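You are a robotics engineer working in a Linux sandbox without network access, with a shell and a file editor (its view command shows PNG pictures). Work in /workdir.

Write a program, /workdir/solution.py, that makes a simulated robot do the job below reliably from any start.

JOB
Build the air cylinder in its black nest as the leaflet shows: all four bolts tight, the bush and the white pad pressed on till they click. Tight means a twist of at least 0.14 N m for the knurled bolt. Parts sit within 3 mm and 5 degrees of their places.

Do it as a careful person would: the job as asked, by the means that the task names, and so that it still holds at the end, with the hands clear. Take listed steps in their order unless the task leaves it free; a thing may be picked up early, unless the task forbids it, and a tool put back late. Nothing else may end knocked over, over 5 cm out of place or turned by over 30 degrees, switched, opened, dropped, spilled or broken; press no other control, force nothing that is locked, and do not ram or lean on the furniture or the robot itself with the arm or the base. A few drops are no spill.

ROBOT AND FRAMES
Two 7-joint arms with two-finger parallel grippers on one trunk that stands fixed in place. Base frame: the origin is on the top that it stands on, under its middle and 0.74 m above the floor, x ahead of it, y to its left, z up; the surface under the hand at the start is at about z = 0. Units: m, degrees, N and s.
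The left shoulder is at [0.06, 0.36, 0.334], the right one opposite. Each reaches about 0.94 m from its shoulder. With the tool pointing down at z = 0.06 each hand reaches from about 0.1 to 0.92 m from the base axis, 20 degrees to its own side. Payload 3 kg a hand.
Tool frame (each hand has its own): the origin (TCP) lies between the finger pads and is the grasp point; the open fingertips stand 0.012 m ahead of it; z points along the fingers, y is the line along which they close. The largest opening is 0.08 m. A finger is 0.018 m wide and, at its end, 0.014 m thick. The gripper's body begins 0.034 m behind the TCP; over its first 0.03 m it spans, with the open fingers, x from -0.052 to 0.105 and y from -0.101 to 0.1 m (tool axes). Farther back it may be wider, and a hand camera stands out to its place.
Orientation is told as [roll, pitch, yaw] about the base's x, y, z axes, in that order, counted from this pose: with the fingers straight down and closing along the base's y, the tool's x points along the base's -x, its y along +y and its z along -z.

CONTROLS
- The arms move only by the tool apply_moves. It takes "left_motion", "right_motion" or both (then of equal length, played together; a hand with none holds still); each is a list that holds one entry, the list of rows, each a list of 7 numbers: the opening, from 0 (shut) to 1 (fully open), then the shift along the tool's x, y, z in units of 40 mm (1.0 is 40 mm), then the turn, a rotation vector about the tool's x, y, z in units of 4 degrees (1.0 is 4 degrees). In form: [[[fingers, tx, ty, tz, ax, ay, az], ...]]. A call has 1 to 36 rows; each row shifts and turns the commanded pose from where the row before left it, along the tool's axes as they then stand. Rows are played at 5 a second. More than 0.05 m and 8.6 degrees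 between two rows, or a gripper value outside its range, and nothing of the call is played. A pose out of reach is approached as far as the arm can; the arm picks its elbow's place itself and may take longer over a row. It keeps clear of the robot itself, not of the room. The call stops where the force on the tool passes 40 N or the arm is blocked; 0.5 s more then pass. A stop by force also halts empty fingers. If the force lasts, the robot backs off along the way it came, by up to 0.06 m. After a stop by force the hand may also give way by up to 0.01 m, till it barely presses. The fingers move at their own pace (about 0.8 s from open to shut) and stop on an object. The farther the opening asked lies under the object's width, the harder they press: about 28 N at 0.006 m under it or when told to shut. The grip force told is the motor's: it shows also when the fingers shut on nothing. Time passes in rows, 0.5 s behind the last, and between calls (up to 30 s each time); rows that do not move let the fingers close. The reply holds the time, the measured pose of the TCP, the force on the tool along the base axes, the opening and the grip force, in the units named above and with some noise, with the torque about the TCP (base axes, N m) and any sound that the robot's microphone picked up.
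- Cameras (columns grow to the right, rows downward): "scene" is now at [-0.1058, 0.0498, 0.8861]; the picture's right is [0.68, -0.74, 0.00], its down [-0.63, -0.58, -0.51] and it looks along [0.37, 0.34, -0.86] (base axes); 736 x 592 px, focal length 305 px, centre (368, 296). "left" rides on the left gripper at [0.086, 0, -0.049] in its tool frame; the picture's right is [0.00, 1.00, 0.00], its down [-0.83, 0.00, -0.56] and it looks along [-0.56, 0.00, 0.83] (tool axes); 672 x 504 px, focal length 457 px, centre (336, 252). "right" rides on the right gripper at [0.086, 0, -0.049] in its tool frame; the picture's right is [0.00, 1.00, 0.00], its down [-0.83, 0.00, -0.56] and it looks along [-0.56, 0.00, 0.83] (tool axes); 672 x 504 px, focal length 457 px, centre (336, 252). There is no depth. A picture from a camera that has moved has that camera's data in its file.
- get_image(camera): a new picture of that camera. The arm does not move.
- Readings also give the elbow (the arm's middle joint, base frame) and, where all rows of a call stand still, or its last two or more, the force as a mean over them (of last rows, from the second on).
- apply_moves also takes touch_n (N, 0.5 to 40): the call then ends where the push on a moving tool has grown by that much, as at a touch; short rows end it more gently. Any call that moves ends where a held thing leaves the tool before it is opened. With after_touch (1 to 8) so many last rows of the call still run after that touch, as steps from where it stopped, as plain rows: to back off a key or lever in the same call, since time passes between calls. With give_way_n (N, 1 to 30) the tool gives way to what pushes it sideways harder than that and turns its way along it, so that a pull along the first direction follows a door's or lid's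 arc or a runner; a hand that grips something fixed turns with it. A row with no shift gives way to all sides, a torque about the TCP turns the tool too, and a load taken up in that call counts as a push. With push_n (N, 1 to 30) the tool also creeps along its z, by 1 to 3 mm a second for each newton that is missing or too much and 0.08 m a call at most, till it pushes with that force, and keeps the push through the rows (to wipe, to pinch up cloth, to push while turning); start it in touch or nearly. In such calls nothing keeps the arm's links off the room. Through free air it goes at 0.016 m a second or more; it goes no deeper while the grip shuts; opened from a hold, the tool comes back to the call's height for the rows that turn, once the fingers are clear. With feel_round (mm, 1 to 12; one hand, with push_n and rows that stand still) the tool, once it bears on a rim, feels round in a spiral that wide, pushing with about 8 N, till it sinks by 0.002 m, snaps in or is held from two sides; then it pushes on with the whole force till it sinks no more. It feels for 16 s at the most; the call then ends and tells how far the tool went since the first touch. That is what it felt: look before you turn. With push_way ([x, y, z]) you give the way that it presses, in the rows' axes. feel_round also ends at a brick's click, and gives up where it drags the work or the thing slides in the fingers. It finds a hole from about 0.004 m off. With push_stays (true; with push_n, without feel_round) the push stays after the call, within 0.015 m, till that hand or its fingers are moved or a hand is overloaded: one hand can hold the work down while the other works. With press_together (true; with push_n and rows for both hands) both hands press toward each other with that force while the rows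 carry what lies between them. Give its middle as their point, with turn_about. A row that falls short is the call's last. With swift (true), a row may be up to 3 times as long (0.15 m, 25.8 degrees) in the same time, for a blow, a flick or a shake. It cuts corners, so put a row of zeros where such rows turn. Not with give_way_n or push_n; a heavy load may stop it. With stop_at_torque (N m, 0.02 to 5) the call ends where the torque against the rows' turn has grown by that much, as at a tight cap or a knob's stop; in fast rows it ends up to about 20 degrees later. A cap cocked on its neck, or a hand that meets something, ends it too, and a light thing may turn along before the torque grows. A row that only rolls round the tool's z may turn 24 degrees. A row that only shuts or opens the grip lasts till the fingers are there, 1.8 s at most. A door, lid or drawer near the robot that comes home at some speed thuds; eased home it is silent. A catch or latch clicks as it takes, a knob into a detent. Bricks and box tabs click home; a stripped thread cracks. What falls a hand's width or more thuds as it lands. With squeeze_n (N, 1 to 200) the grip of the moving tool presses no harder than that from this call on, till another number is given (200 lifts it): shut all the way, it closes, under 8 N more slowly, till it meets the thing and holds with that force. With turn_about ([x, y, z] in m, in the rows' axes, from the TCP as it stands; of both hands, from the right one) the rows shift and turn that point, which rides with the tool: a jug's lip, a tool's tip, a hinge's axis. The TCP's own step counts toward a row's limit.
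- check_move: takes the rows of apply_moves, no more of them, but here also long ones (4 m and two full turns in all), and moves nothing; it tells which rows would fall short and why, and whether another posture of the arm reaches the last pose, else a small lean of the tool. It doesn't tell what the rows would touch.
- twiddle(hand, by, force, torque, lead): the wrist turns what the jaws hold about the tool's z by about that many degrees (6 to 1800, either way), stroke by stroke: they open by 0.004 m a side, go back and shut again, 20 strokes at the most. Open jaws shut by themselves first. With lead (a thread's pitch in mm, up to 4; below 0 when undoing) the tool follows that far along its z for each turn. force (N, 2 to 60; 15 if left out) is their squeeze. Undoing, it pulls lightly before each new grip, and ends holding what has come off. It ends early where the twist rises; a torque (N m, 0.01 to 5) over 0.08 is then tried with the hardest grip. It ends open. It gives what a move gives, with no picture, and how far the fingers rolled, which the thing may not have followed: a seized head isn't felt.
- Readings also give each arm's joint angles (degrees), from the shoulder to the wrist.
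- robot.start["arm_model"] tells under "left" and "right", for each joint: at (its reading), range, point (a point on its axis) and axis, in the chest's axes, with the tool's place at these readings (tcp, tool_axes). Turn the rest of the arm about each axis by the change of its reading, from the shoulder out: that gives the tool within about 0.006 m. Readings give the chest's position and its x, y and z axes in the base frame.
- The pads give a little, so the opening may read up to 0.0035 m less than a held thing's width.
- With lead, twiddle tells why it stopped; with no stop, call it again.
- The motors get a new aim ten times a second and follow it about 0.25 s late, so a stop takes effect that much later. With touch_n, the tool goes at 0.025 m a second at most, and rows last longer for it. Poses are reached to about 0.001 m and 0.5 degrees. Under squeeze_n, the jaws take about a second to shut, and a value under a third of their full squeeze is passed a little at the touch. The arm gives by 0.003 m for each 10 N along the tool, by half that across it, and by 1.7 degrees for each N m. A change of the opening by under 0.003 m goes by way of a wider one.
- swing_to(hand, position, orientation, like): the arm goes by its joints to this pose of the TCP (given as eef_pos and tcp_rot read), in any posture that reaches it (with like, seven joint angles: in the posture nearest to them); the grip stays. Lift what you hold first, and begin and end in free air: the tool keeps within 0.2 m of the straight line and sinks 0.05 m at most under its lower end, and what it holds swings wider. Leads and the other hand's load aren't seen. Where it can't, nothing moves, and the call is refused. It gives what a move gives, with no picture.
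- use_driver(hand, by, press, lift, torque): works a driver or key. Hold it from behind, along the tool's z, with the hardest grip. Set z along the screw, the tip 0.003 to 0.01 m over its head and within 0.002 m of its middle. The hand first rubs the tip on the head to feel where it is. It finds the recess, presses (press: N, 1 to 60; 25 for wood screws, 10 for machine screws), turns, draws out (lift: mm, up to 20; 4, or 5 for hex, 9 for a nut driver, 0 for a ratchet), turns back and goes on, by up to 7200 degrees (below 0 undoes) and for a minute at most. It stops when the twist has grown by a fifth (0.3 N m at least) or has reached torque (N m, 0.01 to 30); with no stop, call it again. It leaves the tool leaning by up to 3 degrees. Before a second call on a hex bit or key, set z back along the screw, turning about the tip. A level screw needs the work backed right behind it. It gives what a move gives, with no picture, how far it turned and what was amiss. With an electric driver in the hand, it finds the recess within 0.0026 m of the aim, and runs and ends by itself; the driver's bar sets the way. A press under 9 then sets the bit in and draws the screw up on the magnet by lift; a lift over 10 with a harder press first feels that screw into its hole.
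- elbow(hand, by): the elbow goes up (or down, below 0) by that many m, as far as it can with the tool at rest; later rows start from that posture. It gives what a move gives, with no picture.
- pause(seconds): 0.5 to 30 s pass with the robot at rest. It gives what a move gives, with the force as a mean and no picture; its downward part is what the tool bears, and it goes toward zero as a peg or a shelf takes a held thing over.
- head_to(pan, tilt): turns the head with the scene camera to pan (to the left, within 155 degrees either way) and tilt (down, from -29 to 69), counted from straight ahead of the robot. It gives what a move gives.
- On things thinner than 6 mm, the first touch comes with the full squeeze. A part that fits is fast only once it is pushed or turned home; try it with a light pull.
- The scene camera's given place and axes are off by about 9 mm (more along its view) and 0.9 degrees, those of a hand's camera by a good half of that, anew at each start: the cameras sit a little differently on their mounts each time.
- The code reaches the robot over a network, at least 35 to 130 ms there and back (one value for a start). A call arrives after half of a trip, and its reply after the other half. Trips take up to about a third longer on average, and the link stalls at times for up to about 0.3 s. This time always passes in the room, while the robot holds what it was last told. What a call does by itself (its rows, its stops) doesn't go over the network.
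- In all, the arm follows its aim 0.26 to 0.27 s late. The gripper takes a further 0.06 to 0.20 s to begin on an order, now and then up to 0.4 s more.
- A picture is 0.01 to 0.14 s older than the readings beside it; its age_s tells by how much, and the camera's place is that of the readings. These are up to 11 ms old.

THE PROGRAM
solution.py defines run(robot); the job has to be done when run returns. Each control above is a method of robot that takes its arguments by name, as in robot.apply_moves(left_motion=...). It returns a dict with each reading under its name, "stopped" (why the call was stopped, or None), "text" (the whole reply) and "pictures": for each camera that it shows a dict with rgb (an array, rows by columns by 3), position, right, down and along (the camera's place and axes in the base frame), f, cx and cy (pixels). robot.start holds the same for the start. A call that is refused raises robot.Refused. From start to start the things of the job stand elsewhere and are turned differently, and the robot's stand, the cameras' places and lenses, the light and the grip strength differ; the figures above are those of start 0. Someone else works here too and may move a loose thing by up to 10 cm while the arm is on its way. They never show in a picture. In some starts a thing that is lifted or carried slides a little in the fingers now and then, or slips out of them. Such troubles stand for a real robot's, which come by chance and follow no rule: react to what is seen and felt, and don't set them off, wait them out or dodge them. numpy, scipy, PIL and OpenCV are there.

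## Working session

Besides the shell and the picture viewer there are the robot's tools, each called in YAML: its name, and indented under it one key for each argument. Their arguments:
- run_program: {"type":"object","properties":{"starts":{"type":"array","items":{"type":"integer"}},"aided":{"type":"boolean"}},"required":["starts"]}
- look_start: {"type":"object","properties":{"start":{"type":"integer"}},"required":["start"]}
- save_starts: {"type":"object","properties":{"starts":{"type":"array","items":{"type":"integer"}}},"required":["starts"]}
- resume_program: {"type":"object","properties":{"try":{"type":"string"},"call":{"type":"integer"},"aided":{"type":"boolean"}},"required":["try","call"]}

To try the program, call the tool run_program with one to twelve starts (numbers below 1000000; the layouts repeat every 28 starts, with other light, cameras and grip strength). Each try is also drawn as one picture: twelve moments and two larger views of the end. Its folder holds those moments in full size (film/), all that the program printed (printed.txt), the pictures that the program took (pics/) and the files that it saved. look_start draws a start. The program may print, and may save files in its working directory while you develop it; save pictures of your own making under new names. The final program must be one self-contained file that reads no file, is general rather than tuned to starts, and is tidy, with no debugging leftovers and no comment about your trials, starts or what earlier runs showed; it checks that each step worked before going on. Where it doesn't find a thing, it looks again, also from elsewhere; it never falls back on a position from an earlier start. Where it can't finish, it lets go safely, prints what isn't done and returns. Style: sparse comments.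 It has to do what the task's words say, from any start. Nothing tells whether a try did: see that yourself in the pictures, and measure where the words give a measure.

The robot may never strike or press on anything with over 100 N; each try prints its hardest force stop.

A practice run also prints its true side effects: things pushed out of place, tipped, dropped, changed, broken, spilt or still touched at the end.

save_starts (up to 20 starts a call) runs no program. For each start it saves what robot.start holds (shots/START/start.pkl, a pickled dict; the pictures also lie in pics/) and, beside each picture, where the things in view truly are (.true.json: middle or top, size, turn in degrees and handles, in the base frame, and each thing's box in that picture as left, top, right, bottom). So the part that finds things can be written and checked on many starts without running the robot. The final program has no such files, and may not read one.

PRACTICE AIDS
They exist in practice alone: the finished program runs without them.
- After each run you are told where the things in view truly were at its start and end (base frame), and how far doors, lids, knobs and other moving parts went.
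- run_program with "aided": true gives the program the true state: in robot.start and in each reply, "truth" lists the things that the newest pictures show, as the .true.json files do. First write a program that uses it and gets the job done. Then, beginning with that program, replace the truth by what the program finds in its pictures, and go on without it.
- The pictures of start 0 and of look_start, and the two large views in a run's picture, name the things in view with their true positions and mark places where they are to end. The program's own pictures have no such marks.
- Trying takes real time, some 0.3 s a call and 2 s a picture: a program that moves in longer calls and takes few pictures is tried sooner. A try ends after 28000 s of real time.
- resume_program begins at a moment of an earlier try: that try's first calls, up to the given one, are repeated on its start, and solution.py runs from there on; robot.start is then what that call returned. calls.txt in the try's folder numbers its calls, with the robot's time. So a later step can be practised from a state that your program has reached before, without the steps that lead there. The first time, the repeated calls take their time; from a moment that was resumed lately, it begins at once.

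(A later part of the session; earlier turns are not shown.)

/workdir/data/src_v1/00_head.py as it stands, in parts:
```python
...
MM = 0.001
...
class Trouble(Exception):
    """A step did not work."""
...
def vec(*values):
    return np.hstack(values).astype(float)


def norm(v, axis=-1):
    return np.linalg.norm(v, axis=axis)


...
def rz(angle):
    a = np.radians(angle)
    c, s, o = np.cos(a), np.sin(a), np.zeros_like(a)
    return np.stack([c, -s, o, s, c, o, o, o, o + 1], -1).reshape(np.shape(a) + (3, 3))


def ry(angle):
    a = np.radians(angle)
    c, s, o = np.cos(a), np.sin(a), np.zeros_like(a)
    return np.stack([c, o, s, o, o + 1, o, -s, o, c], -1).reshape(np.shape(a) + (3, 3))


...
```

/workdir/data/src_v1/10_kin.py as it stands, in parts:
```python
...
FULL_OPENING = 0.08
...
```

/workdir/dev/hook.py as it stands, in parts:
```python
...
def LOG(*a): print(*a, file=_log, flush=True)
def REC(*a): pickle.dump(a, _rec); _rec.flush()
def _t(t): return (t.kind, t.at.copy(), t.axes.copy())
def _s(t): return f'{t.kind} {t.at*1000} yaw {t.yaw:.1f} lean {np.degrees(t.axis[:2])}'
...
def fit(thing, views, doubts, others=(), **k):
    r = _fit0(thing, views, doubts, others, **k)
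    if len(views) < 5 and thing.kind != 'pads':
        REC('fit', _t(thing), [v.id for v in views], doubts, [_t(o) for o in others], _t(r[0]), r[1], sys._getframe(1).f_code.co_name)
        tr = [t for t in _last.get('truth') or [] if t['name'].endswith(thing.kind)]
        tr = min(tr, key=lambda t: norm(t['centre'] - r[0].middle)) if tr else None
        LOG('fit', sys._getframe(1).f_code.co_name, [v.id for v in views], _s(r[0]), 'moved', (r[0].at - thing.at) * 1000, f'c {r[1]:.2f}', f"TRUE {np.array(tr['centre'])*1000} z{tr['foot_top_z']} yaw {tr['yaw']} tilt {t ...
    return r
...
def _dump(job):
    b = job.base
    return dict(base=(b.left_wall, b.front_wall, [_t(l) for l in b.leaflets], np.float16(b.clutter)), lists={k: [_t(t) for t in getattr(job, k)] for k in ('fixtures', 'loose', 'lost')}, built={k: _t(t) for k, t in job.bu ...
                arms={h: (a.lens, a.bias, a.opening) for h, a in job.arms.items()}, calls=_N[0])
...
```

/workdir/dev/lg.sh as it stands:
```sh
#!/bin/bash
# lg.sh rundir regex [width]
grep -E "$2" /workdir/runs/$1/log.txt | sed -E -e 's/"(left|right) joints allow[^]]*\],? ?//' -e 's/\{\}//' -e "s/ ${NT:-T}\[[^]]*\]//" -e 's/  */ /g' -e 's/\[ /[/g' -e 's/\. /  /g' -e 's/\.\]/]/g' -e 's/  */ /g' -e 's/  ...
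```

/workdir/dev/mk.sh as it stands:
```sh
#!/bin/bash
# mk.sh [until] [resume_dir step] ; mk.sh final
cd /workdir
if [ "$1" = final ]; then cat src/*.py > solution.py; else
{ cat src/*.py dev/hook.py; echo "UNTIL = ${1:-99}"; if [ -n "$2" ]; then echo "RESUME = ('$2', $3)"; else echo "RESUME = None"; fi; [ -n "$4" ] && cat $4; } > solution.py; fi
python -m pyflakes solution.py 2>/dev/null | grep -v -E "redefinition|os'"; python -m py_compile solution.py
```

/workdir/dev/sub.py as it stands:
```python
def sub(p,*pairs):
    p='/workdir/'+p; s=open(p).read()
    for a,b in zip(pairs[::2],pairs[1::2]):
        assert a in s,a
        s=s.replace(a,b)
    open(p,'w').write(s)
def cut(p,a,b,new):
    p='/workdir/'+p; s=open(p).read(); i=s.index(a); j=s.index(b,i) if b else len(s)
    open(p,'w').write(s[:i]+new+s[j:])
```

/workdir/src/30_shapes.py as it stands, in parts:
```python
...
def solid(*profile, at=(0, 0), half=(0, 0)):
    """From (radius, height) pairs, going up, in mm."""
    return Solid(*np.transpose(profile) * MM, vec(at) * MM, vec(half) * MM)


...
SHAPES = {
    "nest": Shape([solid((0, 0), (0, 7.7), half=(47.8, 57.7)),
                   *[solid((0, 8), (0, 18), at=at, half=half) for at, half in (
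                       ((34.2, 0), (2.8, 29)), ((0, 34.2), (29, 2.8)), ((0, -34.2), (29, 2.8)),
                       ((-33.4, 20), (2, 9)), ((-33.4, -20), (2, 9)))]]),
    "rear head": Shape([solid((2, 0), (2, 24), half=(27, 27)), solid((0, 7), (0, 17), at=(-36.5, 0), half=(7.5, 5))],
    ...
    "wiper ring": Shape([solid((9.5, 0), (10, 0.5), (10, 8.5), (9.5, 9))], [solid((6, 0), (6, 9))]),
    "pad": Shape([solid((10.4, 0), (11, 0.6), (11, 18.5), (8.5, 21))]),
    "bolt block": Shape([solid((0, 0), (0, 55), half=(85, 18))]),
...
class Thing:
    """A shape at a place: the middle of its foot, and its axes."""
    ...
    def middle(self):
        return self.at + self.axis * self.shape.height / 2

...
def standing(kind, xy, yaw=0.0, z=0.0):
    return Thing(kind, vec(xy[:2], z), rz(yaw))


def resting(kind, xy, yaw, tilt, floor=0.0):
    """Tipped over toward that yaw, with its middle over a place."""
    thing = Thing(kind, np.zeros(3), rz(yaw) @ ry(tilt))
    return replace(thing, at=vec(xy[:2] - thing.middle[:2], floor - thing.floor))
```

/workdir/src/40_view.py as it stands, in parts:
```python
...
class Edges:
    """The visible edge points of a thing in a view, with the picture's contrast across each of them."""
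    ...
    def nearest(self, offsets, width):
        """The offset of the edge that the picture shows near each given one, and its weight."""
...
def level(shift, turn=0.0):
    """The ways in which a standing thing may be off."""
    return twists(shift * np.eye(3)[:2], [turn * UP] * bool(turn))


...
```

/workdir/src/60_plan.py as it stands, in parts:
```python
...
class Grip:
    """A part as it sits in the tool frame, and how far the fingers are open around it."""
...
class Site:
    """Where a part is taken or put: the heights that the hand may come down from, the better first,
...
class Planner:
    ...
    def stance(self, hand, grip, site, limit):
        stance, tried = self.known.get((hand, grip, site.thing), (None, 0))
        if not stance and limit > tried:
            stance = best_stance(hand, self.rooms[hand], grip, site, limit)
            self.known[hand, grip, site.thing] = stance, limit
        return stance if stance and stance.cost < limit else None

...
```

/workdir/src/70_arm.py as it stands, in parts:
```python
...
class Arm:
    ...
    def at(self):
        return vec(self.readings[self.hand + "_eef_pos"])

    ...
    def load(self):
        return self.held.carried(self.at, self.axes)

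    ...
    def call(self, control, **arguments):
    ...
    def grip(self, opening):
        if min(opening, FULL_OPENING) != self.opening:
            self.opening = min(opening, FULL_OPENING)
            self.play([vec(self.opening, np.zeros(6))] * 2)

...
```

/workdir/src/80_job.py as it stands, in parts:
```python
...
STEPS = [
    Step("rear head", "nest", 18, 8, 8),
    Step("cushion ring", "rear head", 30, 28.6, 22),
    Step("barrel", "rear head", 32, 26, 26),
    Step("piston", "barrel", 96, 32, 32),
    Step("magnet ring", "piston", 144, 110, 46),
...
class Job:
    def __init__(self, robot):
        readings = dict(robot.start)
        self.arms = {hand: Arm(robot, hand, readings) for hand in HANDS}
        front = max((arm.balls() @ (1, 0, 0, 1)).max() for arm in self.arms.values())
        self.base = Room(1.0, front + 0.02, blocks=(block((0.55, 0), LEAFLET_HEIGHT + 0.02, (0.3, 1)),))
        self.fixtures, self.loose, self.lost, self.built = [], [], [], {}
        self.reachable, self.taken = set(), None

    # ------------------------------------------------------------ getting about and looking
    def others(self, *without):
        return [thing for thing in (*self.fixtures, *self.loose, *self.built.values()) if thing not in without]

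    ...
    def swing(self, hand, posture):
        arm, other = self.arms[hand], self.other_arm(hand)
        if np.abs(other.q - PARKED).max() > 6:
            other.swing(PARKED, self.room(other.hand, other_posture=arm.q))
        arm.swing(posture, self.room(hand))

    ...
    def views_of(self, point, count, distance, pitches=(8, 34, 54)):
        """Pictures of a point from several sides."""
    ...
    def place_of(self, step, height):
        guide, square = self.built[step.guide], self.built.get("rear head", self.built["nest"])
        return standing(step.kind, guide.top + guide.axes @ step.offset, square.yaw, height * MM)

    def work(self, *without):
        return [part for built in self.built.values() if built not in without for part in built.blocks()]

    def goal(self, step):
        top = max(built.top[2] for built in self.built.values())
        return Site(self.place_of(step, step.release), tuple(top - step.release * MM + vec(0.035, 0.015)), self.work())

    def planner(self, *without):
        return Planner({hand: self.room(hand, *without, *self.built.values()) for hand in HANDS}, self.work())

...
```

```bash
cd /workdir && cat > dev/e10.py <<'E'
def _layout(job):
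    P = {t.kind: t.at[:2] for t in job.others()}
    def d(n):
        K = pickle.load(open(f'/workdir/data/det{n}.pkl', 'rb'))['known']
        return sum(norm(at[:2] - P[k]) for k, at, yaw in K if k in ('piston', 'barrel', 'nest', 'spring'))
    return min(range(28), key=d)
MODES = {9: 'level', 18: 'tilted', 5: 'work', 22: 'mid'}
_survey1, _take1, _search1, _fasten1 = Job.survey, Job.take, Job.search, Job.fasten
def _survey2(s):
    _survey1(s); _last['mode'] = MODES.get(_layout(s)); _last['dropped'] = set(); LOG('MODE', _last['mode'])
_rng = np.random.default_rng(1)
def _take2(s, stance):
    _take1(s, stance); mode, arm = _last['mode'], s.arms[stance.hand]; kind = arm.held.kind
    step = next(x for x in STEPS if x.name not in s.built)
    if not mode or step.kind != kind or step.name in _last['dropped'] or step.corner in (2, 3): return
    _last['dropped'].add(step.name); grip = Grip(arm.held, FULL_OPENING); ways = s.planner(); best = None
    spots = [p for p in s.spots(standing(kind, (0, 0))) if p.yaw == 0]; g = s.goal(step); hi = g.thing.at[2] + g.rises[0]
    if mode == 'level': sites = [Site(standing(kind, p.at, y, _rng.uniform(.08, .16)), (.01,), s.work()) for p in spots[:4] for y in (0, 45)]
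    if mode == 'tilted': sites = [Site(resting(kind, p.at, y, 75 if kind != 'front head' else 100, .04), (.01,), s.work()) for p in spots[:4] for y in range(0, 360, 30)] + [Site(resting(kind, p.at, y, 60, .05), (.01,), s.work()) for p in spots[:4] for y in range(0, 360, 30)]
    if mode == 'work': sites = [Site(standing(kind, g.thing.at + rz(_rng.uniform(0, 360))[0] * _rng.uniform(.012, .045), g.thing.yaw + 20, hi), (.01,), s.work()) for _ in range(3)]
    if mode == 'mid': sites = [Site(standing(kind, (g.thing.at + s.taken.at) / 2, y, (hi + .07) / 2 + z), (.01,), s.work()) for y in (0, 45) for z in (0.02, .08)]
    for site in sites: best = ways.stance(arm.hand, grip, site, best.cost - .3 if best else 30) or best
    if not best: LOG('NO DROP STANCE'); return
    s.swing(arm.hand, best.posture); LOG('TEST DROP', _s(arm.load)); s.lost.append(arm.load); arm.held = None; arm.grip(FULL_OPENING); arm.call('pause', seconds=2)
    raise Trouble('test drop')
def _evidence(t, views, others):
    return sum((np.sqrt(e.nearest(np.zeros(len(e.points)), 1.0)[1]) - .2).sum() for e in (Edges(t, v, others) for v in views) if len(e.points))
def _search2(s, part, step):
    kind = part.kind; views = []; tr = None
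    def pick():
        c = [t for t in _last.get('truth') or [] if t['name'].endswith(kind) and not any(o.kind == kind and norm(o.middle - t['centre']) < .012 for o in s.others())]
        return min(c, key=lambda t: norm(part.middle[:2] - t['centre'][:2])) if c else None
    n0 = _N[0]; look0 = s.look
    def look(h):
        nonlocal tr
        v = look0(h); tr = pick() or tr; return v
    s.look = look
    try:
        views = s.views_of(part.middle * (1, 1, 0), 3, .32)
        if not tr: s.arms['left'].robot.get_image(camera='scene'); tr = pick()
        if not tr: s.views_of(part.middle * (1, 1, 0), 3, .5)
        if not tr: LOG('NO TRUTH; skipping'); s.lost.remove(part); s.built[step.name] = s.place_of(step, step.seat); return
        if norm(part.middle[:2] - tr['centre'][:2]) > .08: views += s.views_of(vec(tr['centre']), 3, .3)
    finally: del s.look
    c, tilt = vec(tr['centre']), tr['tilt']
    if kind in ('barrel', 'spring') or 'ring' in kind: tilt = min(tilt, 180 - tilt)
    G = []
    for yaw in range(0, 360, 15 if tilt % 180 > 2 and tilt < 178 or 'head' in kind else 360):
        A = rz(yaw) @ ry(tilt * (tilt > 2))
        for spin in range(0, 360 if kind == 'rear head' else 90, 15) if 'head' in kind and 4 < tilt < 176 else (0,):
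            B = A @ rz(spin); t = Thing(kind, c - B @ vec(-.0075 * (kind == 'rear head'), 0, SHAPES[kind].height / 2), B); G.append((_evidence(t, views[-3:], []), t))
    G = [fit(t, views, level(2 * MM, 8 * bool(t.symmetry)), s.others())[0] for _, t in sorted(G, key=lambda g: -g[0])[:8]]
    t = max(G, key=lambda t: _evidence(t, views, s.others()))
    REC('search', _t(part), [v.id for v in views], [_t(o) for o in s.others()], _t(t), tr, step.name, _dump(s))
    LOG('>> TRUTH SEARCH', _s(t), 'tilt', t.tilt, 'from', part.middle * 1000, tr, [v.id for v in views])
    s.lost.remove(part); seat = s.place_of(step, step.seat)
    if kind == step.kind and norm(t.middle - seat.middle) < 3 * MM and t.tilt < 5: s.built[step.name] = seat
    else: s.loose.append(t)
_do1 = Job.do
def _do2(s, step):
    try: _do1(s, step)
    except Trouble as e:
        LOG('STEP FAILED', step.name, e); print('STEP FAILED', step.name, e)
        for a in s.arms.values(): a.held = None; a.grip(FULL_OPENING)
        s.lost.clear(); s.built[step.name] = s.place_of(step, step.seat)
        if step.kind in ('rear head', 'barrel', 'piston', 'front head'): raise
ATTEMPTS = 6
Job.survey, Job.take, Job.search, Job.do = _survey2, _take2, _search2, _do2
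Job.fasten = lambda s, b: None if _last['mode'] else _fasten1(s, b)
E
python - <<'E'
exec(open('/workdir/dev/sub.py').read())
sub('/workdir/src/80_job.py','''        self.reachable, self.taken = set(), None
''','''        self.reachable, self.taken, self.retries, self.turned = set(), None, 0, {}
''')
sub('/workdir/src/30_shapes.py','''(11, 18.5), (8.5, 21))]),''','''(11, 18.5), (8.5, 21))], [solid((6.2, 0), (5.2, 1), (5.2, 12))]),''')
E
dev/mk.sh 99 "" 0 dev/e10.py
```

```text
Traceback (most recent call last):
  File "<stdin>", line 2, in <module>
  File "<string>", line 2, in sub
FileNotFoundError: [Errno 2] No such file or directory: '/workdir//workdir/src/80_job.py'
```

```bash
cd /workdir && cat dev/sub.py; python - <<'E'
exec(open('/workdir/dev/sub.py').read())
sub('src/80_job.py','''        self.reachable, self.taken = set(), None
''','''        self.reachable, self.taken, self.retries, self.turned = set(), None, 0, {}
''')
sub('src/30_shapes.py','''(11, 18.5), (8.5, 21))]),''','''(11, 18.5), (8.5, 21))], [solid((6.2, 0), (5.2, 1), (5.2, 12))]),''')
E
dev/mk.sh 99 "" 0 dev/e10.py
```

```text
def sub(p,*pairs):
    p='/workdir/'+p; s=open(p).read()
    for a,b in zip(pairs[::2],pairs[1::2]):
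        assert a in s,a
        s=s.replace(a,b)
    open(p,'w').write(s)
def cut(p,a,b,new):
    p='/workdir/'+p; s=open(p).read(); i=s.index(a); j=s.index(b,i) if b else len(s)
    open(p,'w').write(s[:i]+new+s[j:])
```

run_program:
  starts: [148,153,156,160,147,152,166,140,149,158,145,162]
  aided: true

```text
start 148: the program ran to its end; ended at 1846 s after 946 calls; force stops 0; side effects: none; picture: runs/024_start148/film.png
truly, at the start (base frame, m): rear head middle [0.268, 0.312, 0.012], turned 72.0 degrees; cylinder barrel middle [0.356, 0.334, 0.035], turned 64.0 degrees; piston middle [0.387, 0.434, 0.056], turned 70.0 degrees; magnet ring middle [0.324, 0.478, 0.005], turned 142.0 degrees; return spring middle [0.186, 0.128, 0.02], turned -78.0 degrees; front head middle [0.095, 0.112, 0.011], turned -150.0 degrees; wiper ring middle [0.189, 0.194, 0.005], turned 72.0 degrees; guide bush middle [0.342, -0.067, 0.011], turned 174.0 degrees; clamp pad middle [0.421, 0.173, 0.011], turned 143.0 degrees; knurled bolt middle [0.399, 0.12, 0.067], turned 103.0 degrees; knurled bolt middle [0.408, 0.075, 0.067], turned 103.0 degrees; knurled bolt middle [0.418, 0.031, 0.067], turned 103.0 degrees; knurled bolt middle [0.429, -0.013, 0.067], turned 103.0 degrees; leaflet middle [0.574, 0.288, 0.133], turned -88.0 degrees; bolt block middle [0.413, 0.053, 0.028], turned -77.0 degrees; spark guard middle [0.36, -0.157, 0.029], turned -86.0 degrees
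truly, at the end (base frame, m): rear head middle [0.323, 0.215, 0.02], turned -90.0 degrees; cylinder barrel middle [0.331, 0.215, 0.061], turned 101.0 degrees; piston middle [0.331, 0.215, 0.082], turned 71.0 degrees; magnet ring middle [0.331, 0.216, 0.045], turned -172.0 degrees; return spring middle [0.332, 0.217, 0.069], turned -143.0 degrees; front head middle [0.331, 0.215, 0.101], turned -90.0 degrees; wiper ring middle [0.331, 0.215, 0.125], turned -71.0 degrees; clamp pad middle [0.331, 0.215, 0.14], turned -136.0 degrees; knurled bolt middle [0.309, 0.237, 0.079], turned 78.0 degrees; knurled bolt middle [0.352, 0.194, 0.079], turned 94.0 degrees; knurled bolt middle [0.352, 0.237, 0.079], turned 32.0 degrees; knurled bolt middle [0.309, 0.194, 0.079], turned 29.0 degrees
STEP FAILED cushion ring the cushion ring cannot be brought to its place
the left arm was stopped on its way
the bolt 1 does not get tight
the bolt 1 does not get tight
the bolt 1 does not get tight
the bolt 1 does not get tight
the bolt 1 does not get tight
the bolt 1 does not get tight
STEP FAILED bolt 4 the bolt 1 does not get tight

start 153: the program ran to its end; ended at 1896 s after 926 calls; force stops 0; side effects: none; picture: runs/024_start153/film.png
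truly, at the start (base frame, m): rear head middle [0.42, 0.372, 0.012], turned -94.0 degrees; cushion ring middle [0.155, 0.228, 0.005], turned -127.0 degrees; cylinder barrel middle [0.32, 0.471, 0.035], turned 124.0 degrees; piston middle [0.243, 0.378, 0.056], turned -177.0 degrees; front head middle [0.284, 0.083, 0.011], turned 133.0 degrees; wiper ring middle [0.196, 0.158, 0.005], turned 173.0 degrees; guide bush middle [0.367, -0.045, 0.011], turned -108.0 degrees; clamp pad middle [0.152, 0.141, 0.011], turned -141.0 degrees; knurled bolt middle [0.382, 0.151, 0.067], turned 112.0 degrees; knurled bolt middle [0.399, 0.109, 0.067], turned 112.0 degrees; knurled bolt middle [0.416, 0.067, 0.067], turned 112.0 degrees; knurled bolt middle [0.434, 0.025, 0.067], turned 112.0 degrees; leaflet middle [0.593, 0.278, 0.133], turned -90.0 degrees; bolt block middle [0.408, 0.088, 0.028], turned -68.0 degrees; spark guard middle [0.36, -0.107, 0.029], turned -86.0 degrees
truly, at the end (base frame, m): rear head middle [0.323, 0.265, 0.02], turned -90.0 degrees; cushion ring middle [0.33, 0.265, 0.027], turned 161.0 degrees; cylinder barrel middle [0.33, 0.265, 0.061], turned 94.0 degrees; piston middle [0.33, 0.265, 0.088], turned 77.0 degrees; front head middle [0.33, 0.265, 0.101], turned 179.0 degrees; wiper ring middle [0.33, 0.265, 0.126], turned 20.0 degrees; clamp pad middle [0.33, 0.265, 0.143], turned 105.0 degrees; knurled bolt middle [0.352, 0.244, 0.079], turned 151.0 degrees; knurled bolt middle [0.309, 0.244, 0.079], turned -1.0 degrees; knurled bolt middle [0.352, 0.287, 0.079], turned -1.0 degrees; knurled bolt middle [0.309, 0.287, 0.079], turned 172.0 degrees
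the cushion ring is not seen in its place
the left arm was stopped on its way
the left arm was stopped on its way
the left arm was stopped on its way
the left arm was stopped on its way
the left arm was stopped on its way
the left arm was stopped on its way
STEP FAILED magnet ring the left arm was stopped on its way
the left arm was stopped on its way
the left arm was stopped on its way
the left arm was stopped on its way
the left arm was stopped on its way
the left arm was stopped on its way
the left arm was stopped on its way
STEP FAILED spring the left arm was stopped on its way
the bolt 1 does not get tight
the bolt 1 does not get tight
the bolt 1 does not get tight
the bolt 1 does not get tight
the bolt 1 does not get tight
the bolt 1 does not get tight
STEP FAILED bolt 4 the bolt 1 does not get tight

start 156: the program ran to its end; ended at 606 s after 401 calls; force stops 1, the hardest at 40 N; side effects: none; picture: runs/024_start156/film.png
truly, at the start (base frame, m): rear head middle [0.389, 0.438, 0.012], turned 176.0 degrees; piston middle [0.446, 0.261, 0.056], turned -64.0 degrees; return spring middle [0.287, 0.397, 0.02], turned 100.0 degrees; front head middle [0.128, 0.041, 0.011], turned 1.0 degrees; wiper ring middle [0.51, 0.062, 0.005], turned 11.0 degrees; guide bush middle [0.291, 0.121, 0.011], turned -143.0 degrees; clamp pad middle [0.452, 0.002, 0.011], turned 1.0 degrees; knurled bolt middle [0.422, 0.187, 0.067], turned 79.0 degrees; knurled bolt middle [0.412, 0.142, 0.067], turned 79.0 degrees; knurled bolt middle [0.404, 0.098, 0.067], turned 79.0 degrees; knurled bolt middle [0.396, 0.053, 0.067], turned 79.0 degrees; leaflet middle [0.591, 0.307, 0.133], turned -92.0 degrees; bolt block middle [0.408, 0.12, 0.028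], turned -101.0 degrees; spark guard middle [0.36, -0.107, 0.029], turned -86.0 degrees
truly, at the end (base frame, m): rear head middle [0.323, 0.265, 0.02], turned -90.0 degrees; cushion ring middle [0.33, 0.266, 0.027], turned 165.0 degrees; piston middle [0.331, 0.266, 0.088], turned 132.0 degrees; front head middle [0.128, 0.041, 0.011], turned 1.0 degrees; guide bush middle [0.291, 0.121, 0.011], turned -143.0 degrees; bolt block middle [0.408, 0.12, 0.028], turned -101.0 degrees; leaflet middle [0.591, 0.307, 0.133], turned -92.0 degrees
the left arm was stopped on its way
the left arm was stopped on its way
the left arm was stopped on its way
the left arm was stopped on its way
the left arm was stopped on its way
the left arm was stopped on its way
STEP FAILED magnet ring the left arm was stopped on its way
the left arm was stopped on its way
the left arm was stopped on its way
the left arm was stopped on its way
the left arm was stopped on its way
the left arm was stopped on its way
the left arm was stopped on its way
STEP FAILED spring the left arm was stopped on its way
the left arm was stopped on its way
the left arm was stopped on its way
the left arm was stopped on its way
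the left arm was stopped on its way
the left arm was stopped on its way
the left arm was stopped on its way
STEP FAILED front head the left arm was stopped on its way
Not finished: the left arm was stopped on its way

start 160: the program ran to its end; ended at 1716 s after 864 calls; force stops 0; side effects: none; picture: runs/024_start160/film.png
truly, at the start (base frame, m): rear head middle [0.362, 0.61, 0.012], turned -67.0 degrees; cushion ring middle [0.282, 0.323, 0.005], turned 174.0 degrees; piston middle [0.403, 0.702, 0.056], turned -103.0 degrees; magnet ring middle [0.451, 0.381, 0.005], turned 178.0 degrees; return spring middle [0.42, 0.531, 0.02], turned 93.0 degrees; wiper ring middle [0.271, 0.235, 0.005], turned 70.0 degrees; clamp pad middle [0.434, 0.455, 0.011], turned -21.0 degrees; knurled bolt middle [0.4, 0.359, 0.067], turned 90.0 degrees; knurled bolt middle [0.4, 0.313, 0.067], turned 90.0 degrees; knurled bolt middle [0.4, 0.268, 0.067], turned 90.0 degrees; knurled bolt middle [0.401, 0.222, 0.067], turned 90.0 degrees; spark guard middle [0.36, 0.093, 0.029], turned -86.0 degrees; leaflet middle [0.592, 0.507, 0.133], turned -89.0 degrees; end stop middle [0.3, 0.075, 0.018], turned 90.0 degrees; bolt block middle [0.4, 0.29, 0.028], turned -90.0 degrees; probe cradle middle [0.215, 0.064, 0.012], turned -92.0 degrees
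truly, at the end (base frame, m): rear head middle [0.322, 0.465, 0.02], turned -91.0 degrees; cylinder barrel middle [0.33, 0.465, 0.061], turned -26.0 degrees; front head middle [0.33, 0.465, 0.101], turned 179.0 degrees; wiper ring middle [0.33, 0.465, 0.126], turned -24.0 degrees; guide bush middle [0.33, 0.465, 0.111], turned 72.0 degrees; clamp pad middle [0.33, 0.465, 0.143], turned -51.0 degrees; knurled bolt middle [0.308, 0.444, 0.079], turned 61.0 degrees; knurled bolt middle [0.309, 0.487, 0.079], turned 83.0 degrees; knurled bolt middle [0.351, 0.443, 0.079], turned 117.0 degrees; knurled bolt middle [0.352, 0.486, 0.079], turned 104.0 degrees
the bolt 1 does not get tight
the bolt 1 does not get tight
the bolt 1 does not get tight
the bolt 1 does not get tight
the bolt 1 does not get tight
the bolt 1 does not get tight
STEP FAILED bolt 4 the bolt 1 does not get tight

start 147: the program ran to its end; ended at 1915 s after 1003 calls; force stops 0; side effects: none; picture: runs/024_start147/film.png
truly, at the start (base frame, m): cushion ring middle [0.449, 0.284, 0.005], turned 46.0 degrees; cylinder barrel middle [0.341, 0.606, 0.035], turned -154.0 degrees; return spring middle [0.454, 0.414, 0.02], turned 85.0 degrees; front head middle [0.469, 0.152, 0.011], turned -73.0 degrees; guide bush middle [0.283, 0.302, 0.011], turned 13.0 degrees; clamp pad middle [0.391, 0.435, 0.011], turned 171.0 degrees; knurled bolt middle [0.371, 0.368, 0.067], turned 96.0 degrees; knurled bolt middle [0.375, 0.323, 0.067], turned 96.0 degrees; knurled bolt middle [0.38, 0.278, 0.067], turned 96.0 degrees; knurled bolt middle [0.386, 0.233, 0.067], turned 96.0 degrees; leaflet middle [0.594, 0.505, 0.133], turned -90.0 degrees; leaflet middle [0.584, -0.21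, 0.133], turned -90.0 degrees; bolt block middle [0.377, 0.3, 0.028], turned -84.0 degrees; spark guard middle [0.36, 0.093, 0.029], turned -86.0 degrees; end stop middle [0.3, 0.075, 0.018], turned 90.0 degrees
truly, at the end (base frame, m): rear head middle [0.322, 0.465, 0.02], turned -91.0 degrees; cylinder barrel middle [0.33, 0.465, 0.061], turned -161.0 degrees; front head middle [0.33, 0.465, 0.101], turned 179.0 degrees; wiper ring middle [0.193, 0.43, 0.005], turned -98.0 degrees; guide bush middle [0.33, 0.465, 0.111], turned 50.0 degrees; clamp pad middle [0.33, 0.465, 0.143], turned 177.0 degrees; knurled bolt middle [0.309, 0.487, 0.079], turned 100.0 degrees; knurled bolt middle [0.351, 0.443, 0.079], turned 113.0 degrees; knurled bolt middle [0.308, 0.444, 0.079], turned 65.0 degrees; knurled bolt middle [0.352, 0.486, 0.079], turned 125.0 degrees
the bolt 1 does not get tight
the bolt 1 does not get tight
the bolt 1 does not get tight
the bolt 1 does not get tight
the bolt 1 does not get tight
the bolt 1 does not get tight
STEP FAILED bolt 4 the bolt 1 does not get tight
the hand met something above the wiper ring
the left arm was stopped on its way
the hand met something above the wiper ring
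the hand met something above the wiper ring
the left arm was stopped on its way
the hand met something above the wiper ring
STEP FAILED wiper ring the hand met something above the wiper ring

start 152: the program ran to its end; ended at 1788 s after 855 calls; force stops 0; side effects: none; picture: runs/024_start152/film.png
truly, at the start (base frame, m): rear head middle [0.263, 0.52, 0.012], turned 167.0 degrees; cylinder barrel middle [0.434, 0.371, 0.035], turned -13.0 degrees; piston middle [0.15, 0.21, 0.056], turned 122.0 degrees; return spring middle [0.435, 0.53, 0.02], turned -118.0 degrees; front head middle [0.215, 0.017, 0.011], turned -132.0 degrees; wiper ring middle [0.451, 0.217, 0.005], turned -177.0 degrees; guide bush middle [0.36, 0.38, 0.011], turned 117.0 degrees; clamp pad middle [0.277, 0.172, 0.011], turned 59.0 degrees; knurled bolt middle [0.335, 0.147, 0.067], turned 110.0 degrees; knurled bolt middle [0.35, 0.104, 0.067], turned 110.0 degrees; knurled bolt middle [0.366, 0.061, 0.067], turned 110.0 degrees; knurled bolt middle [0.382, 0.019, 0.067], turned 110.0 degrees; leaflet middle [0.593, 0.318, 0.133], turned -91.0 degrees; bolt block middle [0.358, 0.083, 0.028], turned -70.0 degrees; spark guard middle [0.36, -0.107, 0.029], turned -86.0 degrees; end stop middle [0.3, -0.125, 0.018], turned 90.0 degrees
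truly, at the end (base frame, m): rear head middle [0.322, 0.265, 0.02], turned -91.0 degrees; cushion ring middle [0.169, 0.376, 0.005], turned 73.0 degrees; cylinder barrel middle [0.33, 0.265, 0.061], turned -143.0 degrees; piston middle [0.33, 0.265, 0.082], turned 80.0 degrees; magnet ring middle [0.33, 0.266, 0.045], turned -91.0 degrees; return spring middle [0.331, 0.266, 0.069], turned -3.0 degrees; front head middle [0.33, 0.265, 0.101], turned -91.0 degrees; wiper ring middle [0.33, 0.265, 0.126], turned -101.0 degrees; guide bush middle [0.33, 0.265, 0.111], turned -41.0 degrees; clamp pad middle [0.33, 0.265, 0.141], turned -46.0 degrees; knurled bolt middle [0.351, 0.243, 0.079], turned 68.0 degrees; knurled bolt middle [0.352, 0.286, 0.079], turned -12.0 degrees; knurled bolt middle [0.308, 0.244, 0.079], turned 35.0 degrees; knurled bolt middle [0.309, 0.287, 0.079], turned 126.0 degrees
the right arm was stopped on its way
the right arm was stopped on its way
the right arm was stopped on its way
the right arm was stopped on its way
the right arm was stopped on its way
the right arm was stopped on its way
STEP FAILED cushion ring the right arm was stopped on its way
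the bolt 1 does not get tight
the bolt 1 does not get tight
the bolt 1 does not get tight
the bolt 1 does not get tight
the bolt 1 does not get tight
the bolt 1 does not get tight
STEP FAILED bolt 4 the bolt 1 does not get tight

start 166: the program ran to its end; ended at 2359 s after 1323 calls; force stops 0; side effects: none; picture: runs/024_start166/film.png
truly, at the start (base frame, m): rear head middle [0.326, 0.404, 0.012], turned 180.0 degrees; cushion ring middle [0.217, 0.247, 0.005], turned 92.0 degrees; cylinder barrel middle [0.414, 0.418, 0.035], turned -147.0 degrees; piston middle [0.238, 0.501, 0.056], turned 156.0 degrees; magnet ring middle [0.452, 0.221, 0.005], turned 9.0 degrees; return spring middle [0.418, 0.359, 0.02], turned -116.0 degrees; front head middle [0.086, 0.13, 0.011], turned -179.0 degrees; wiper ring middle [0.216, 0.149, 0.005], turned 145.0 degrees; guide bush middle [0.393, -0.034, 0.011], turned 96.0 degrees; clamp pad middle [0.298, -0.095, 0.011], turned -18.0 degrees; knurled bolt middle [0.431, 0.16, 0.067], turned 64.0 degrees; knurled bolt middle [0.41, 0.119, 0.067], turned 64.0 degrees; knurled bolt middle [0.39, 0.078, 0.067], turned 64.0 degrees; knurled bolt middle [0.371, 0.037, 0.067], turned 64.0 degrees; leaflet middle [0.589, 0.226, 0.133], turned -91.0 degrees; bolt block middle [0.4, 0.099, 0.028], turned -116.0 degrees
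truly, at the end (base frame, m): rear head middle [0.325, 0.215, 0.024], turned -90.0 degrees; cylinder barrel middle [0.336, 0.29, 0.025], turned 149.0 degrees; front head middle [0.359, 0.331, 0.029], turned 61.0 degrees; guide bush middle [0.457, -0.008, 0.01], turned 143.0 degrees; clamp pad middle [0.329, 0.211, 0.056], turned -12.0 degrees; knurled bolt middle [0.343, 0.194, 0.087], turned 67.0 degrees; knurled bolt middle [0.301, 0.237, 0.079], turned 146.0 degrees; knurled bolt middle [0.301, 0.194, 0.079], turned 78.0 degrees; knurled bolt middle [0.343, 0.237, 0.087], turned 63.0 degrees
the barrel has left the fingers
the bush has left the fingers
the hand met something above the bush
the hand met something above the bush
the hand met something above the bush
the hand met something above the bush
the hand met something above the bush
the hand met something above the bush
the hand met something above the bush
the hand met something above the bush
the hand met something above the bush
STEP FAILED bush the hand met something above the bush
the bolt 1 does not go in
the bolt has slid in the fingers
the bolt 1 does not go in
the bolt has left the fingers
the bolt 1 does not get tight
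the bolt 1 does not get tight
the bolt 1 does not get tight
the bolt 1 does not get tight
the bolt 1 does not get tight
the bolt 1 does not get tight
STEP FAILED bolt 4 the bolt 1 does not get tight
the wiper ring is not seen in its place
no arm gets at the wiper ring
no arm gets at the wiper ring
no arm gets at the wiper ring
no arm gets at the wiper ring
no arm gets at the wiper ring
STEP FAILED wiper ring no arm gets at the wiper ring
the pad is not seen in its place
no arm gets at the pad
no arm gets at the pad
no arm gets at the pad
no arm gets at the pad
no arm gets at the pad
STEP FAILED pad no arm gets at the pad

start 140: the program ran to its end; ended at 317 s after 208 calls; force stops 0; side effects: none; picture: runs/024_start140/film.png
truly, at the start (base frame, m): cushion ring middle [0.421, 0.61, 0.005], turned 142.0 degrees; cylinder barrel middle [0.265, 0.58, 0.035], turned 174.0 degrees; piston middle [0.357, 0.616, 0.056], turned -27.0 degrees; return spring middle [0.358, 0.563, 0.02], turned -76.0 degrees; wiper ring middle [0.192, 0.304, 0.005], turned -6.0 degrees; guide bush middle [0.433, 0.4, 0.011], turned -18.0 degrees; clamp pad middle [0.269, 0.267, 0.011], turned -99.0 degrees; knurled bolt middle [0.358, 0.328, 0.067], turned 103.0 degrees; knurled bolt middle [0.368, 0.283, 0.067], turned 103.0 degrees; knurled bolt middle [0.378, 0.239, 0.067], turned 103.0 degrees; knurled bolt middle [0.389, 0.195, 0.067], turned 103.0 degrees; leaflet middle [0.587, 0.552, 0.133], turned -91.0 degrees; bolt block middle [0.373, 0.261, 0.028], turned -77.0 degrees; spark guard middle [0.36, 0.093, 0.029], turned -86.0 degrees; leaflet middle [0.584, -0.21, 0.133], turned -90.0 degrees; end stop middle [0.3, 0.075, 0.018], turned 90.0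 degrees
truly, at the end (base frame, m): rear head middle [0.105, 0.736, 0.012], turned -149.0 degrees; cushion ring middle [0.421, 0.61, 0.005], turned 142.0 degrees; cylinder barrel middle [0.265, 0.58, 0.035], turned 174.0 degrees; piston middle [0.357, 0.616, 0.056], turned -27.0 degrees; magnet ring middle [0.187, 0.748, 0.005], turned -19.0 degrees; return spring middle [0.358, 0.563, 0.02], turned -76.0 degrees; front head middle [0.186, 0.517, 0.011], turned 96.0 degrees; wiper ring middle [0.192, 0.304, 0.005], turned -6.0 degrees; guide bush middle [0.433, 0.4, 0.011], turned -18.0 degrees; clamp pad middle [0.269, 0.267, 0.011], turned -99.0 degrees; knurled bolt middle [0.358, 0.328, 0.067], turned 103.0 degrees; knurled bolt middle [0.368, 0.283, 0.067], turned 103.0 degrees; knurled bolt middle [0.378, 0.239, 0.067], turned 103.0 degrees; knurled bolt middle [0.389, 0.195, 0.067], turned 103.0 degrees
the rear head is no longer where it was
the rear head does not go in
the rear head does not go in
the rear head met something above the table
the rear head met something above the table
the rear head met something above the table
STEP FAILED rear head the rear head met something above the table
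Not finished: the rear head met something above the table

start 149: the program ran to its end; ended at 1000 s after 723 calls; force stops 0; side effects: ac piston was dropped, not set down; ac rear was dropped, not set down; ac barrel was dropped, not set down; picture: runs/024_start149/film.png
truly, at the start (base frame, m): rear head middle [0.289, 0.391, 0.012], turned -115.0 degrees; cushion ring middle [0.234, 0.228, 0.005], turned 32.0 degrees; cylinder barrel middle [0.279, 0.151, 0.035], turned 96.0 degrees; piston middle [0.428, 0.217, 0.056], turned -28.0 degrees; magnet ring middle [0.462, 0.293, 0.005], turned -173.0 degrees; return spring middle [0.248, 0.533, 0.02], turned 26.0 degrees; front head middle [0.088, 0.222, 0.011], turned -13.0 degrees; wiper ring middle [0.441, 0.352, 0.005], turned -144.0 degrees; guide bush middle [0.161, 0.045, 0.011], turned 82.0 degrees; clamp pad middle [0.209, 0.103, 0.011], turned -103.0 degrees; knurled bolt middle [0.409, 0.156, 0.067], turned 86.0 degrees; knurled bolt middle [0.406, 0.111, 0.067], turned 86.0 degrees; knurled bolt middle [0.403, 0.066, 0.067], turned 86.0 degrees; knurled bolt middle [0.402, 0.02, 0.067], turned 86.0 degrees; bolt block middle [0.405, 0.088, 0.028], turned -94.0 degrees; leaflet middle [0.594, 0.305, 0.133], turned -90.0 degrees
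truly, at the end (base frame, m): rear head middle [0.322, 0.265, 0.02], turned -90.0 degrees; cylinder barrel middle [0.33, 0.265, 0.061], turned -56.0 degrees; piston middle [0.329, 0.265, 0.088], turned 151.0 degrees; return spring middle [0.33, 0.266, 0.075], turned 47.0 degrees; front head middle [0.088, 0.222, 0.011], turned -13.0 degrees; wiper ring middle [0.441, 0.352, 0.005], turned -144.0 degrees; guide bush middle [0.161, 0.045, 0.011], turned 82.0 degrees; clamp pad middle [0.209, 0.103, 0.011], turned -103.0 degrees; knurled bolt middle [0.409, 0.156, 0.067], turned 86.0 degrees; knurled bolt middle [0.406, 0.111, 0.067], turned 86.0 degrees; knurled bolt middle [0.403, 0.066, 0.067], turned 86.0 degrees; knurled bolt middle [0.402, 0.02, 0.067], turned 86.0 degrees
test drop
test drop
test drop
test drop
the fingers did not get the front head
the fingers did not get the front head
the fingers did not get the front head
the fingers did not get the front head
the fingers did not get the front head
the fingers did not get the front head
STEP FAILED front head the fingers did not get the front head
Not finished: the fingers did not get the front head

start 158: the program ran to its end; ended at 653 s after 439 calls; force stops 0; side effects: none; picture: runs/024_start158/film.png
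truly, at the start (base frame, m): rear head middle [0.405, 0.521, 0.012], turned 68.0 degrees; cylinder barrel middle [0.231, 0.208, 0.035], turned -137.0 degrees; piston middle [0.434, 0.262, 0.056], turned 178.0 degrees; magnet ring middle [0.291, 0.415, 0.005], turned 130.0 degrees; return spring middle [0.323, 0.519, 0.02], turned -166.0 degrees; front head middle [0.143, 0.212, 0.011], turned -66.0 degrees; guide bush middle [0.198, 0.111, 0.011], turned 80.0 degrees; clamp pad middle [0.535, 0.049, 0.011], turned 164.0 degrees; knurled bolt middle [0.348, 0.174, 0.067], turned 83.0 degrees; knurled bolt middle [0.342, 0.128, 0.067], turned 83.0 degrees; knurled bolt middle [0.336, 0.083, 0.067], turned 83.0 degrees; knurled bolt middle [0.332, 0.038, 0.067], turned 83.0 degrees; spark guard middle [0.36, -0.057, 0.029], turned -86.0 degrees; leaflet middle [0.579, 0.357, 0.133], turned -86.0 degrees; bolt block middle [0.339, 0.106, 0.028], turned -97.0 degrees; end stop middle [0.3, -0.075, 0.018], turned 90.0 degrees
truly, at the end (base frame, m): rear head middle [0.323, 0.315, 0.02], turned -90.0 degrees; cylinder barrel middle [0.33, 0.315, 0.061], turned -82.0 degrees; piston middle [0.18, 0.456, 0.011], turned -105.0 degrees; magnet ring middle [0.291, 0.415, 0.005], turned 130.0 degrees; return spring middle [0.323, 0.519, 0.02], turned -166.0 degrees; front head middle [0.143, 0.212, 0.011], turned -66.0 degrees; guide bush middle [0.198, 0.111, 0.011], turned 80.0 degrees; clamp pad middle [0.535, 0.049, 0.011], turned 164.0 degrees; knurled bolt middle [0.348, 0.174, 0.067], turned 83.0 degrees; knurled bolt middle [0.342, 0.128, 0.067], turned 83.0 degrees; knurled bolt middle [0.336, 0.083, 0.067], turned 83.0 degrees; knurled bolt middle [0.332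, 0.038, 0.067], turned 83.0 degrees
test drop
no arm gets at the cushion ring
no arm gets at the cushion ring
no arm gets at the cushion ring
no arm gets at the cushion ring
no arm gets at the cushion ring
STEP FAILED cushion ring no arm gets at the cushion ring
test drop
test drop
STEP FAILED piston the piston cannot be brought to its place
Not finished: the piston cannot be brought to its place

start 145: the program ran to its end; ended at 867 s after 641 calls; force stops 0; side effects: none; picture: runs/024_start145/film.png
truly, at the start (base frame, m): rear head middle [0.213, 0.297, 0.012], turned 171.0 degrees; cushion ring middle [0.464, 0.298, 0.005], turned 178.0 degrees; cylinder barrel middle [0.397, 0.295, 0.035], turned 10.0 degrees; piston middle [0.333, 0.148, 0.056], turned 102.0 degrees; magnet ring middle [0.363, 0.412, 0.005], turned 71.0 degrees; return spring middle [0.416, 0.441, 0.02], turned 74.0 degrees; front head middle [0.215, 0.146, 0.011], turned 51.0 degrees; wiper ring middle [0.175, 0.072, 0.005], turned -85.0 degrees; guide bush middle [0.303, 0.43, 0.011], turned 33.0 degrees; clamp pad middle [0.308, 0.097, 0.011], turned 127.0 degrees; knurled bolt middle [0.459, 0.171, 0.067], turned 73.0 degrees; knurled bolt middle [0.445, 0.127, 0.067], turned 73.0 degrees; knurled bolt middle [0.432, 0.084, 0.067], turned 73.0 degrees; knurled bolt middle [0.42, 0.041, 0.067], turned 73.0 degrees; bolt block middle [0.438, 0.106, 0.028], turned -107.0 degrees; leaflet middle [0.597, 0.297, 0.133], turned -90.0 degrees
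truly, at the end (base frame, m): rear head middle [0.323, 0.265, 0.02], turned -90.0 degrees; cushion ring middle [0.33, 0.265, 0.027], turned -112.0 degrees; cylinder barrel middle [0.33, 0.265, 0.061], turned -138.0 degrees; piston middle [0.329, 0.11, 0.011], turned -108.0 degrees; magnet ring middle [0.363, 0.412, 0.005], turned 71.0 degrees; return spring middle [0.416, 0.441, 0.02], turned 74.0 degrees; front head middle [0.46, -0.054, 0.011], turned 60.0 degrees; wiper ring middle [0.175, 0.072, 0.005], turned -85.0 degrees; guide bush middle [0.303, 0.43, 0.011], turned 33.0 degrees; clamp pad middle [0.299, 0.049, 0.011], turned 142.0 degrees; knurled bolt middle [0.459, 0.171, 0.067], turned 73.0 degrees; knurled bolt middle [0.445, 0.127, 0.067], turned 73.0 degrees; knurled bolt middle [0.432, 0.084, 0.067], turned 73.0 degrees; knurled bolt middle [0.42, 0.041, 0.067], turned 73.0 degrees
the rear head has left the fingers
the hand met something above the rear head
test drop
the cushion ring has left the fingers
test drop
test drop
STEP FAILED piston the piston cannot be brought to its place
Not finished: the piston cannot be brought to its place

start 162: the program ran to its end; ended at 167 s after 104 calls; force stops 0; side effects: none; picture: runs/024_start162/film.png
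truly, at the start (base frame, m): rear head middle [0.439, 0.434, 0.012], turned -32.0 degrees; piston middle [0.259, 0.706, 0.056], turned -132.0 degrees; return spring middle [0.398, 0.599, 0.02], turned 154.0 degrees; front head middle [0.308, 0.625, 0.011], turned -125.0 degrees; guide bush middle [0.351, 0.369, 0.011], turned 13.0 degrees; clamp pad middle [0.393, 0.536, 0.011], turned 27.0 degrees; knurled bolt middle [0.407, 0.319, 0.067], turned 100.0 degrees; knurled bolt middle [0.414, 0.273, 0.067], turned 100.0 degrees; knurled bolt middle [0.422, 0.229, 0.067], turned 100.0 degrees; knurled bolt middle [0.432, 0.185, 0.067], turned 100.0 degrees; leaflet middle [0.594, 0.505, 0.133], turned -90.0 degrees; spark guard middle [0.36, 0.093, 0.029], turned -86.0 degrees; leaflet middle [0.584, -0.21, 0.133], turned -90.0 degrees; bolt block middle [0.418, 0.251, 0.028], turned -80.0 degrees; end stop middle [0.3, 0.075, 0.018], turned 90.0 degrees
truly, at the end (base frame, m): rear head middle [0.415, 0.381, 0.029], turned -159.0 degrees; cushion ring middle [0.401, 0.729, 0.005], turned 179.0 degrees; cylinder barrel middle [0.192, 0.45, 0.035], turned -96.0 degrees; piston middle [0.259, 0.706, 0.056], turned -132.0 degrees; return spring middle [0.398, 0.599, 0.02], turned 154.0 degrees; front head middle [0.308, 0.625, 0.011], turned -125.0 degrees; wiper ring middle [0.322, 0.292, 0.005], turned 11.0 degrees; guide bush middle [0.351, 0.369, 0.011], turned 13.0 degrees; clamp pad middle [0.393, 0.536, 0.011], turned 27.0 degrees; knurled bolt middle [0.407, 0.319, 0.067], turned 100.0 degrees; knurled bolt middle [0.414, 0.273, 0.067], turned 100.0 degrees; knurled bolt middle [0.422, 0.229, 0.067], turned 100.0 degrees; knurled bolt middle [0.432,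 0.185, 0.067], turned 100.0 degrees
test drop
no arm gets at the rear head
no arm gets at the rear head
no arm gets at the rear head
no arm gets at the rear head
no arm gets at the rear head
STEP FAILED rear head no arm gets at the rear head
Not finished: no arm gets at the rear head
```

```bash
cd /workdir; for r in runs/024_*; do echo $r $(grep -E "====|END" $r/log.txt | tail -2); done; dev/lg.sh 024_start160 "." 260 | sed -n '/>> tighten/,$p' | grep -v "swing\|pause" | head -24
```

```text
runs/024_start140 ==== step 0 rear head after call 61 real 129 cpu 14 END real 853.2329568862915
runs/024_start145 ==== step 3 piston after call 423 real 1082 cpu 68 END real 1568.7234182357788
runs/024_start147 ==== step 13 pad after call 955 real 4258 cpu 153 END real 4358.8978571891785
runs/024_start148 ==== step 13 pad after call 897 real 4166 cpu 219 END real 4286.965137481689
runs/024_start149 ==== step 6 front head after call 461 real 1359 cpu 63 END real 1819.7165372371674
runs/024_start152 ==== step 13 pad after call 812 real 4282 cpu 460 END real 4362.187560796738
runs/024_start153 ==== step 13 pad after call 880 real 4378 cpu 479 END real 4476.70431137085
runs/024_start156 ==== step 6 front head after call 353 real 1628 cpu 484 END real 1662.9594266414642
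runs/024_start158 ==== step 3 piston after call 257 real 745 cpu 62 END real 1194.146436214447
runs/024_start160 ==== step 13 pad after call 811 real 4145 cpu 110 END real 4254.773495912552
runs/024_start162 ==== step 0 rear head after call 60 real 132 cpu 14 END real 308.8893938064575
runs/024_start166 ==== step 13 pad after call 1258 real 4536 cpu 660 END real 5134.48938035965
>> tighten bolt 1
 684 1270s apply l o80 d[0 0 0] -> [352.3 486.2 183.9] [0.2 11.9 34.4] F[0.2 0.5 -0.2] w79.8 
fit locate [687] bolt [351.6 486.5 18] yaw 0.0 moved [0.1 0.5 0] c 0.50 TRUE [352 486 79] z[0.018, 0.14] yaw 124.0 tilt 0
 688 1273s apply l o23 d[0 0 0] -> [352.7 486 180.4] [0.1 11.9 24.5] F[-0.3 0.3 -0.5] w22.5 
 689 1276s apply l touch_n: 5.0 o23 d[-8.6 0.4 39.1] -> [351.9 486.6 140.7] [0.1 12 24.5] F[0.5 -0.2 0.2] w22.5 
 err [-0.8 -0.3 0.4] [0.1 0 -0]
 690 1282s apply l turn_about: [0.0, -0.0, 0.0], stop_at_torque: 0.21, swift: 0.0 o23 d[-0 0 -0] -> [352.9 487 140.2] [0.1 12 24.6] F[-0.3 0.2 0.3] w22.8 
 691 1289s apply l turn_about: [0.0, -0.0, 0.0], stop_at_torque: 0.21, swift: 0.0 o23 d[-0 0 -0] -> [352.7 487.5 139.9] [0 12.1 24.3] F[0.1 -0.7 0.5] w22.8 
 692 1296s apply l turn_about: [0.0, -0.0, 0.0], stop_at_torque: 0.19, swift: 0.0 o23 d[-0 0 -0] -> [352.3 487.3 139.9] [-0.2 12.1 24.2] F[-0.4 0.2 0.2] w22.9 
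 693 1302s apply l turn_about: [0.0, -0.0, 0.0], stop_at_torque: 0.17, swift: 0.0 o23 d[-0 0 -0] -> [353 487 140.5] [-0.3 12.1 24.2] F[-0.6 0.4 -1.6] w22.9 
 694 1308s apply l turn_about: [0.0, -0.0, 0.0], stop_at_torque: 0.16, swift: 0.0 o23 d[-0 0 -0] -> [352.7 487.1 140.3] [-0.3 12 24.3] F[-0.1 0.2 -0.8] w22.9 
 695 1315s apply l turn_about: [0.0, -0.0, 0.0], stop_at_torque: 0.15, swift: 0.0 o23 d[-0 0 -0] -> [352.6 485.8 140.4] [-0.1 12.2 24.3] F[-1.2 -0.1 0.1] w22.9 
 696 1321s apply l turn_about: [0.0, -0.0, 0.0], stop_at_torque: 0.15, swift: 0.0 o23 d[-0 0 -0] -> [352.9 487 140.5] [-0.2 11.8 24.1] F[0.8 0.9 0.1] w22.9 
!! TROUBLE in tighten the bolt 1 does not get tight
 697 1322s apply l o23 d[8.3 0 -39.1] -> [353.3 486.6 180.3] [-0.2 11.7 23.9] F[-0.6 0.1 -0.5] w22.9 
 err [0.6 -0.3 0] [-0.1 -0.4 -0.5]
>> tighten bolt 1
 698 1325s apply l o80 d[0 0 0] -> [353.4 486.6 180] [-0.2 11.8 23.9] F[0.5 -0.2 -1] w79.4 
fit locate [701] bolt [351.6 486.3 18] yaw 0.0 moved [0 -0.1 0] c 0.50 TRUE [352 486 79] z[0.018, 0.14] yaw 118.0 tilt 0
 702 1328s apply l o23 d[0 0 0] -> [352.1 486.7 179.9] [0.2 11.9 24.5] F[0.7 -0.1 0] w22.6 
 703 1330s apply l touch_n: 5.0 o23 d[-8.3 -0.1 39.1] -> [352.2 487 139.9] [0.2 11.9 24.5] F[0.8 -0.1 -0.2] w22.6 
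 err [-0.5 0.2 -0.4] [0.2 -0 -0]
 704 1336s apply l turn_about: [0.0, -0.0, 0.0], stop_at_torque: 0.21, swift: 0.0 o23 d[-0 0 -0] -> [352.3 486.9 140.8] [0.1 12 24.6] F[-0.6 0.2 -0.2] w22.7 
 705 1343s apply l turn_about: [0.0, -0.0, 0.0], stop_at_torque: 0.21, swift: 0.0 o23 d[-0 0 -0] -> [352.3 486.6 140.3] [0 11.9 24.3] F[-0.2 -0.7 0.2] w22.6 
```

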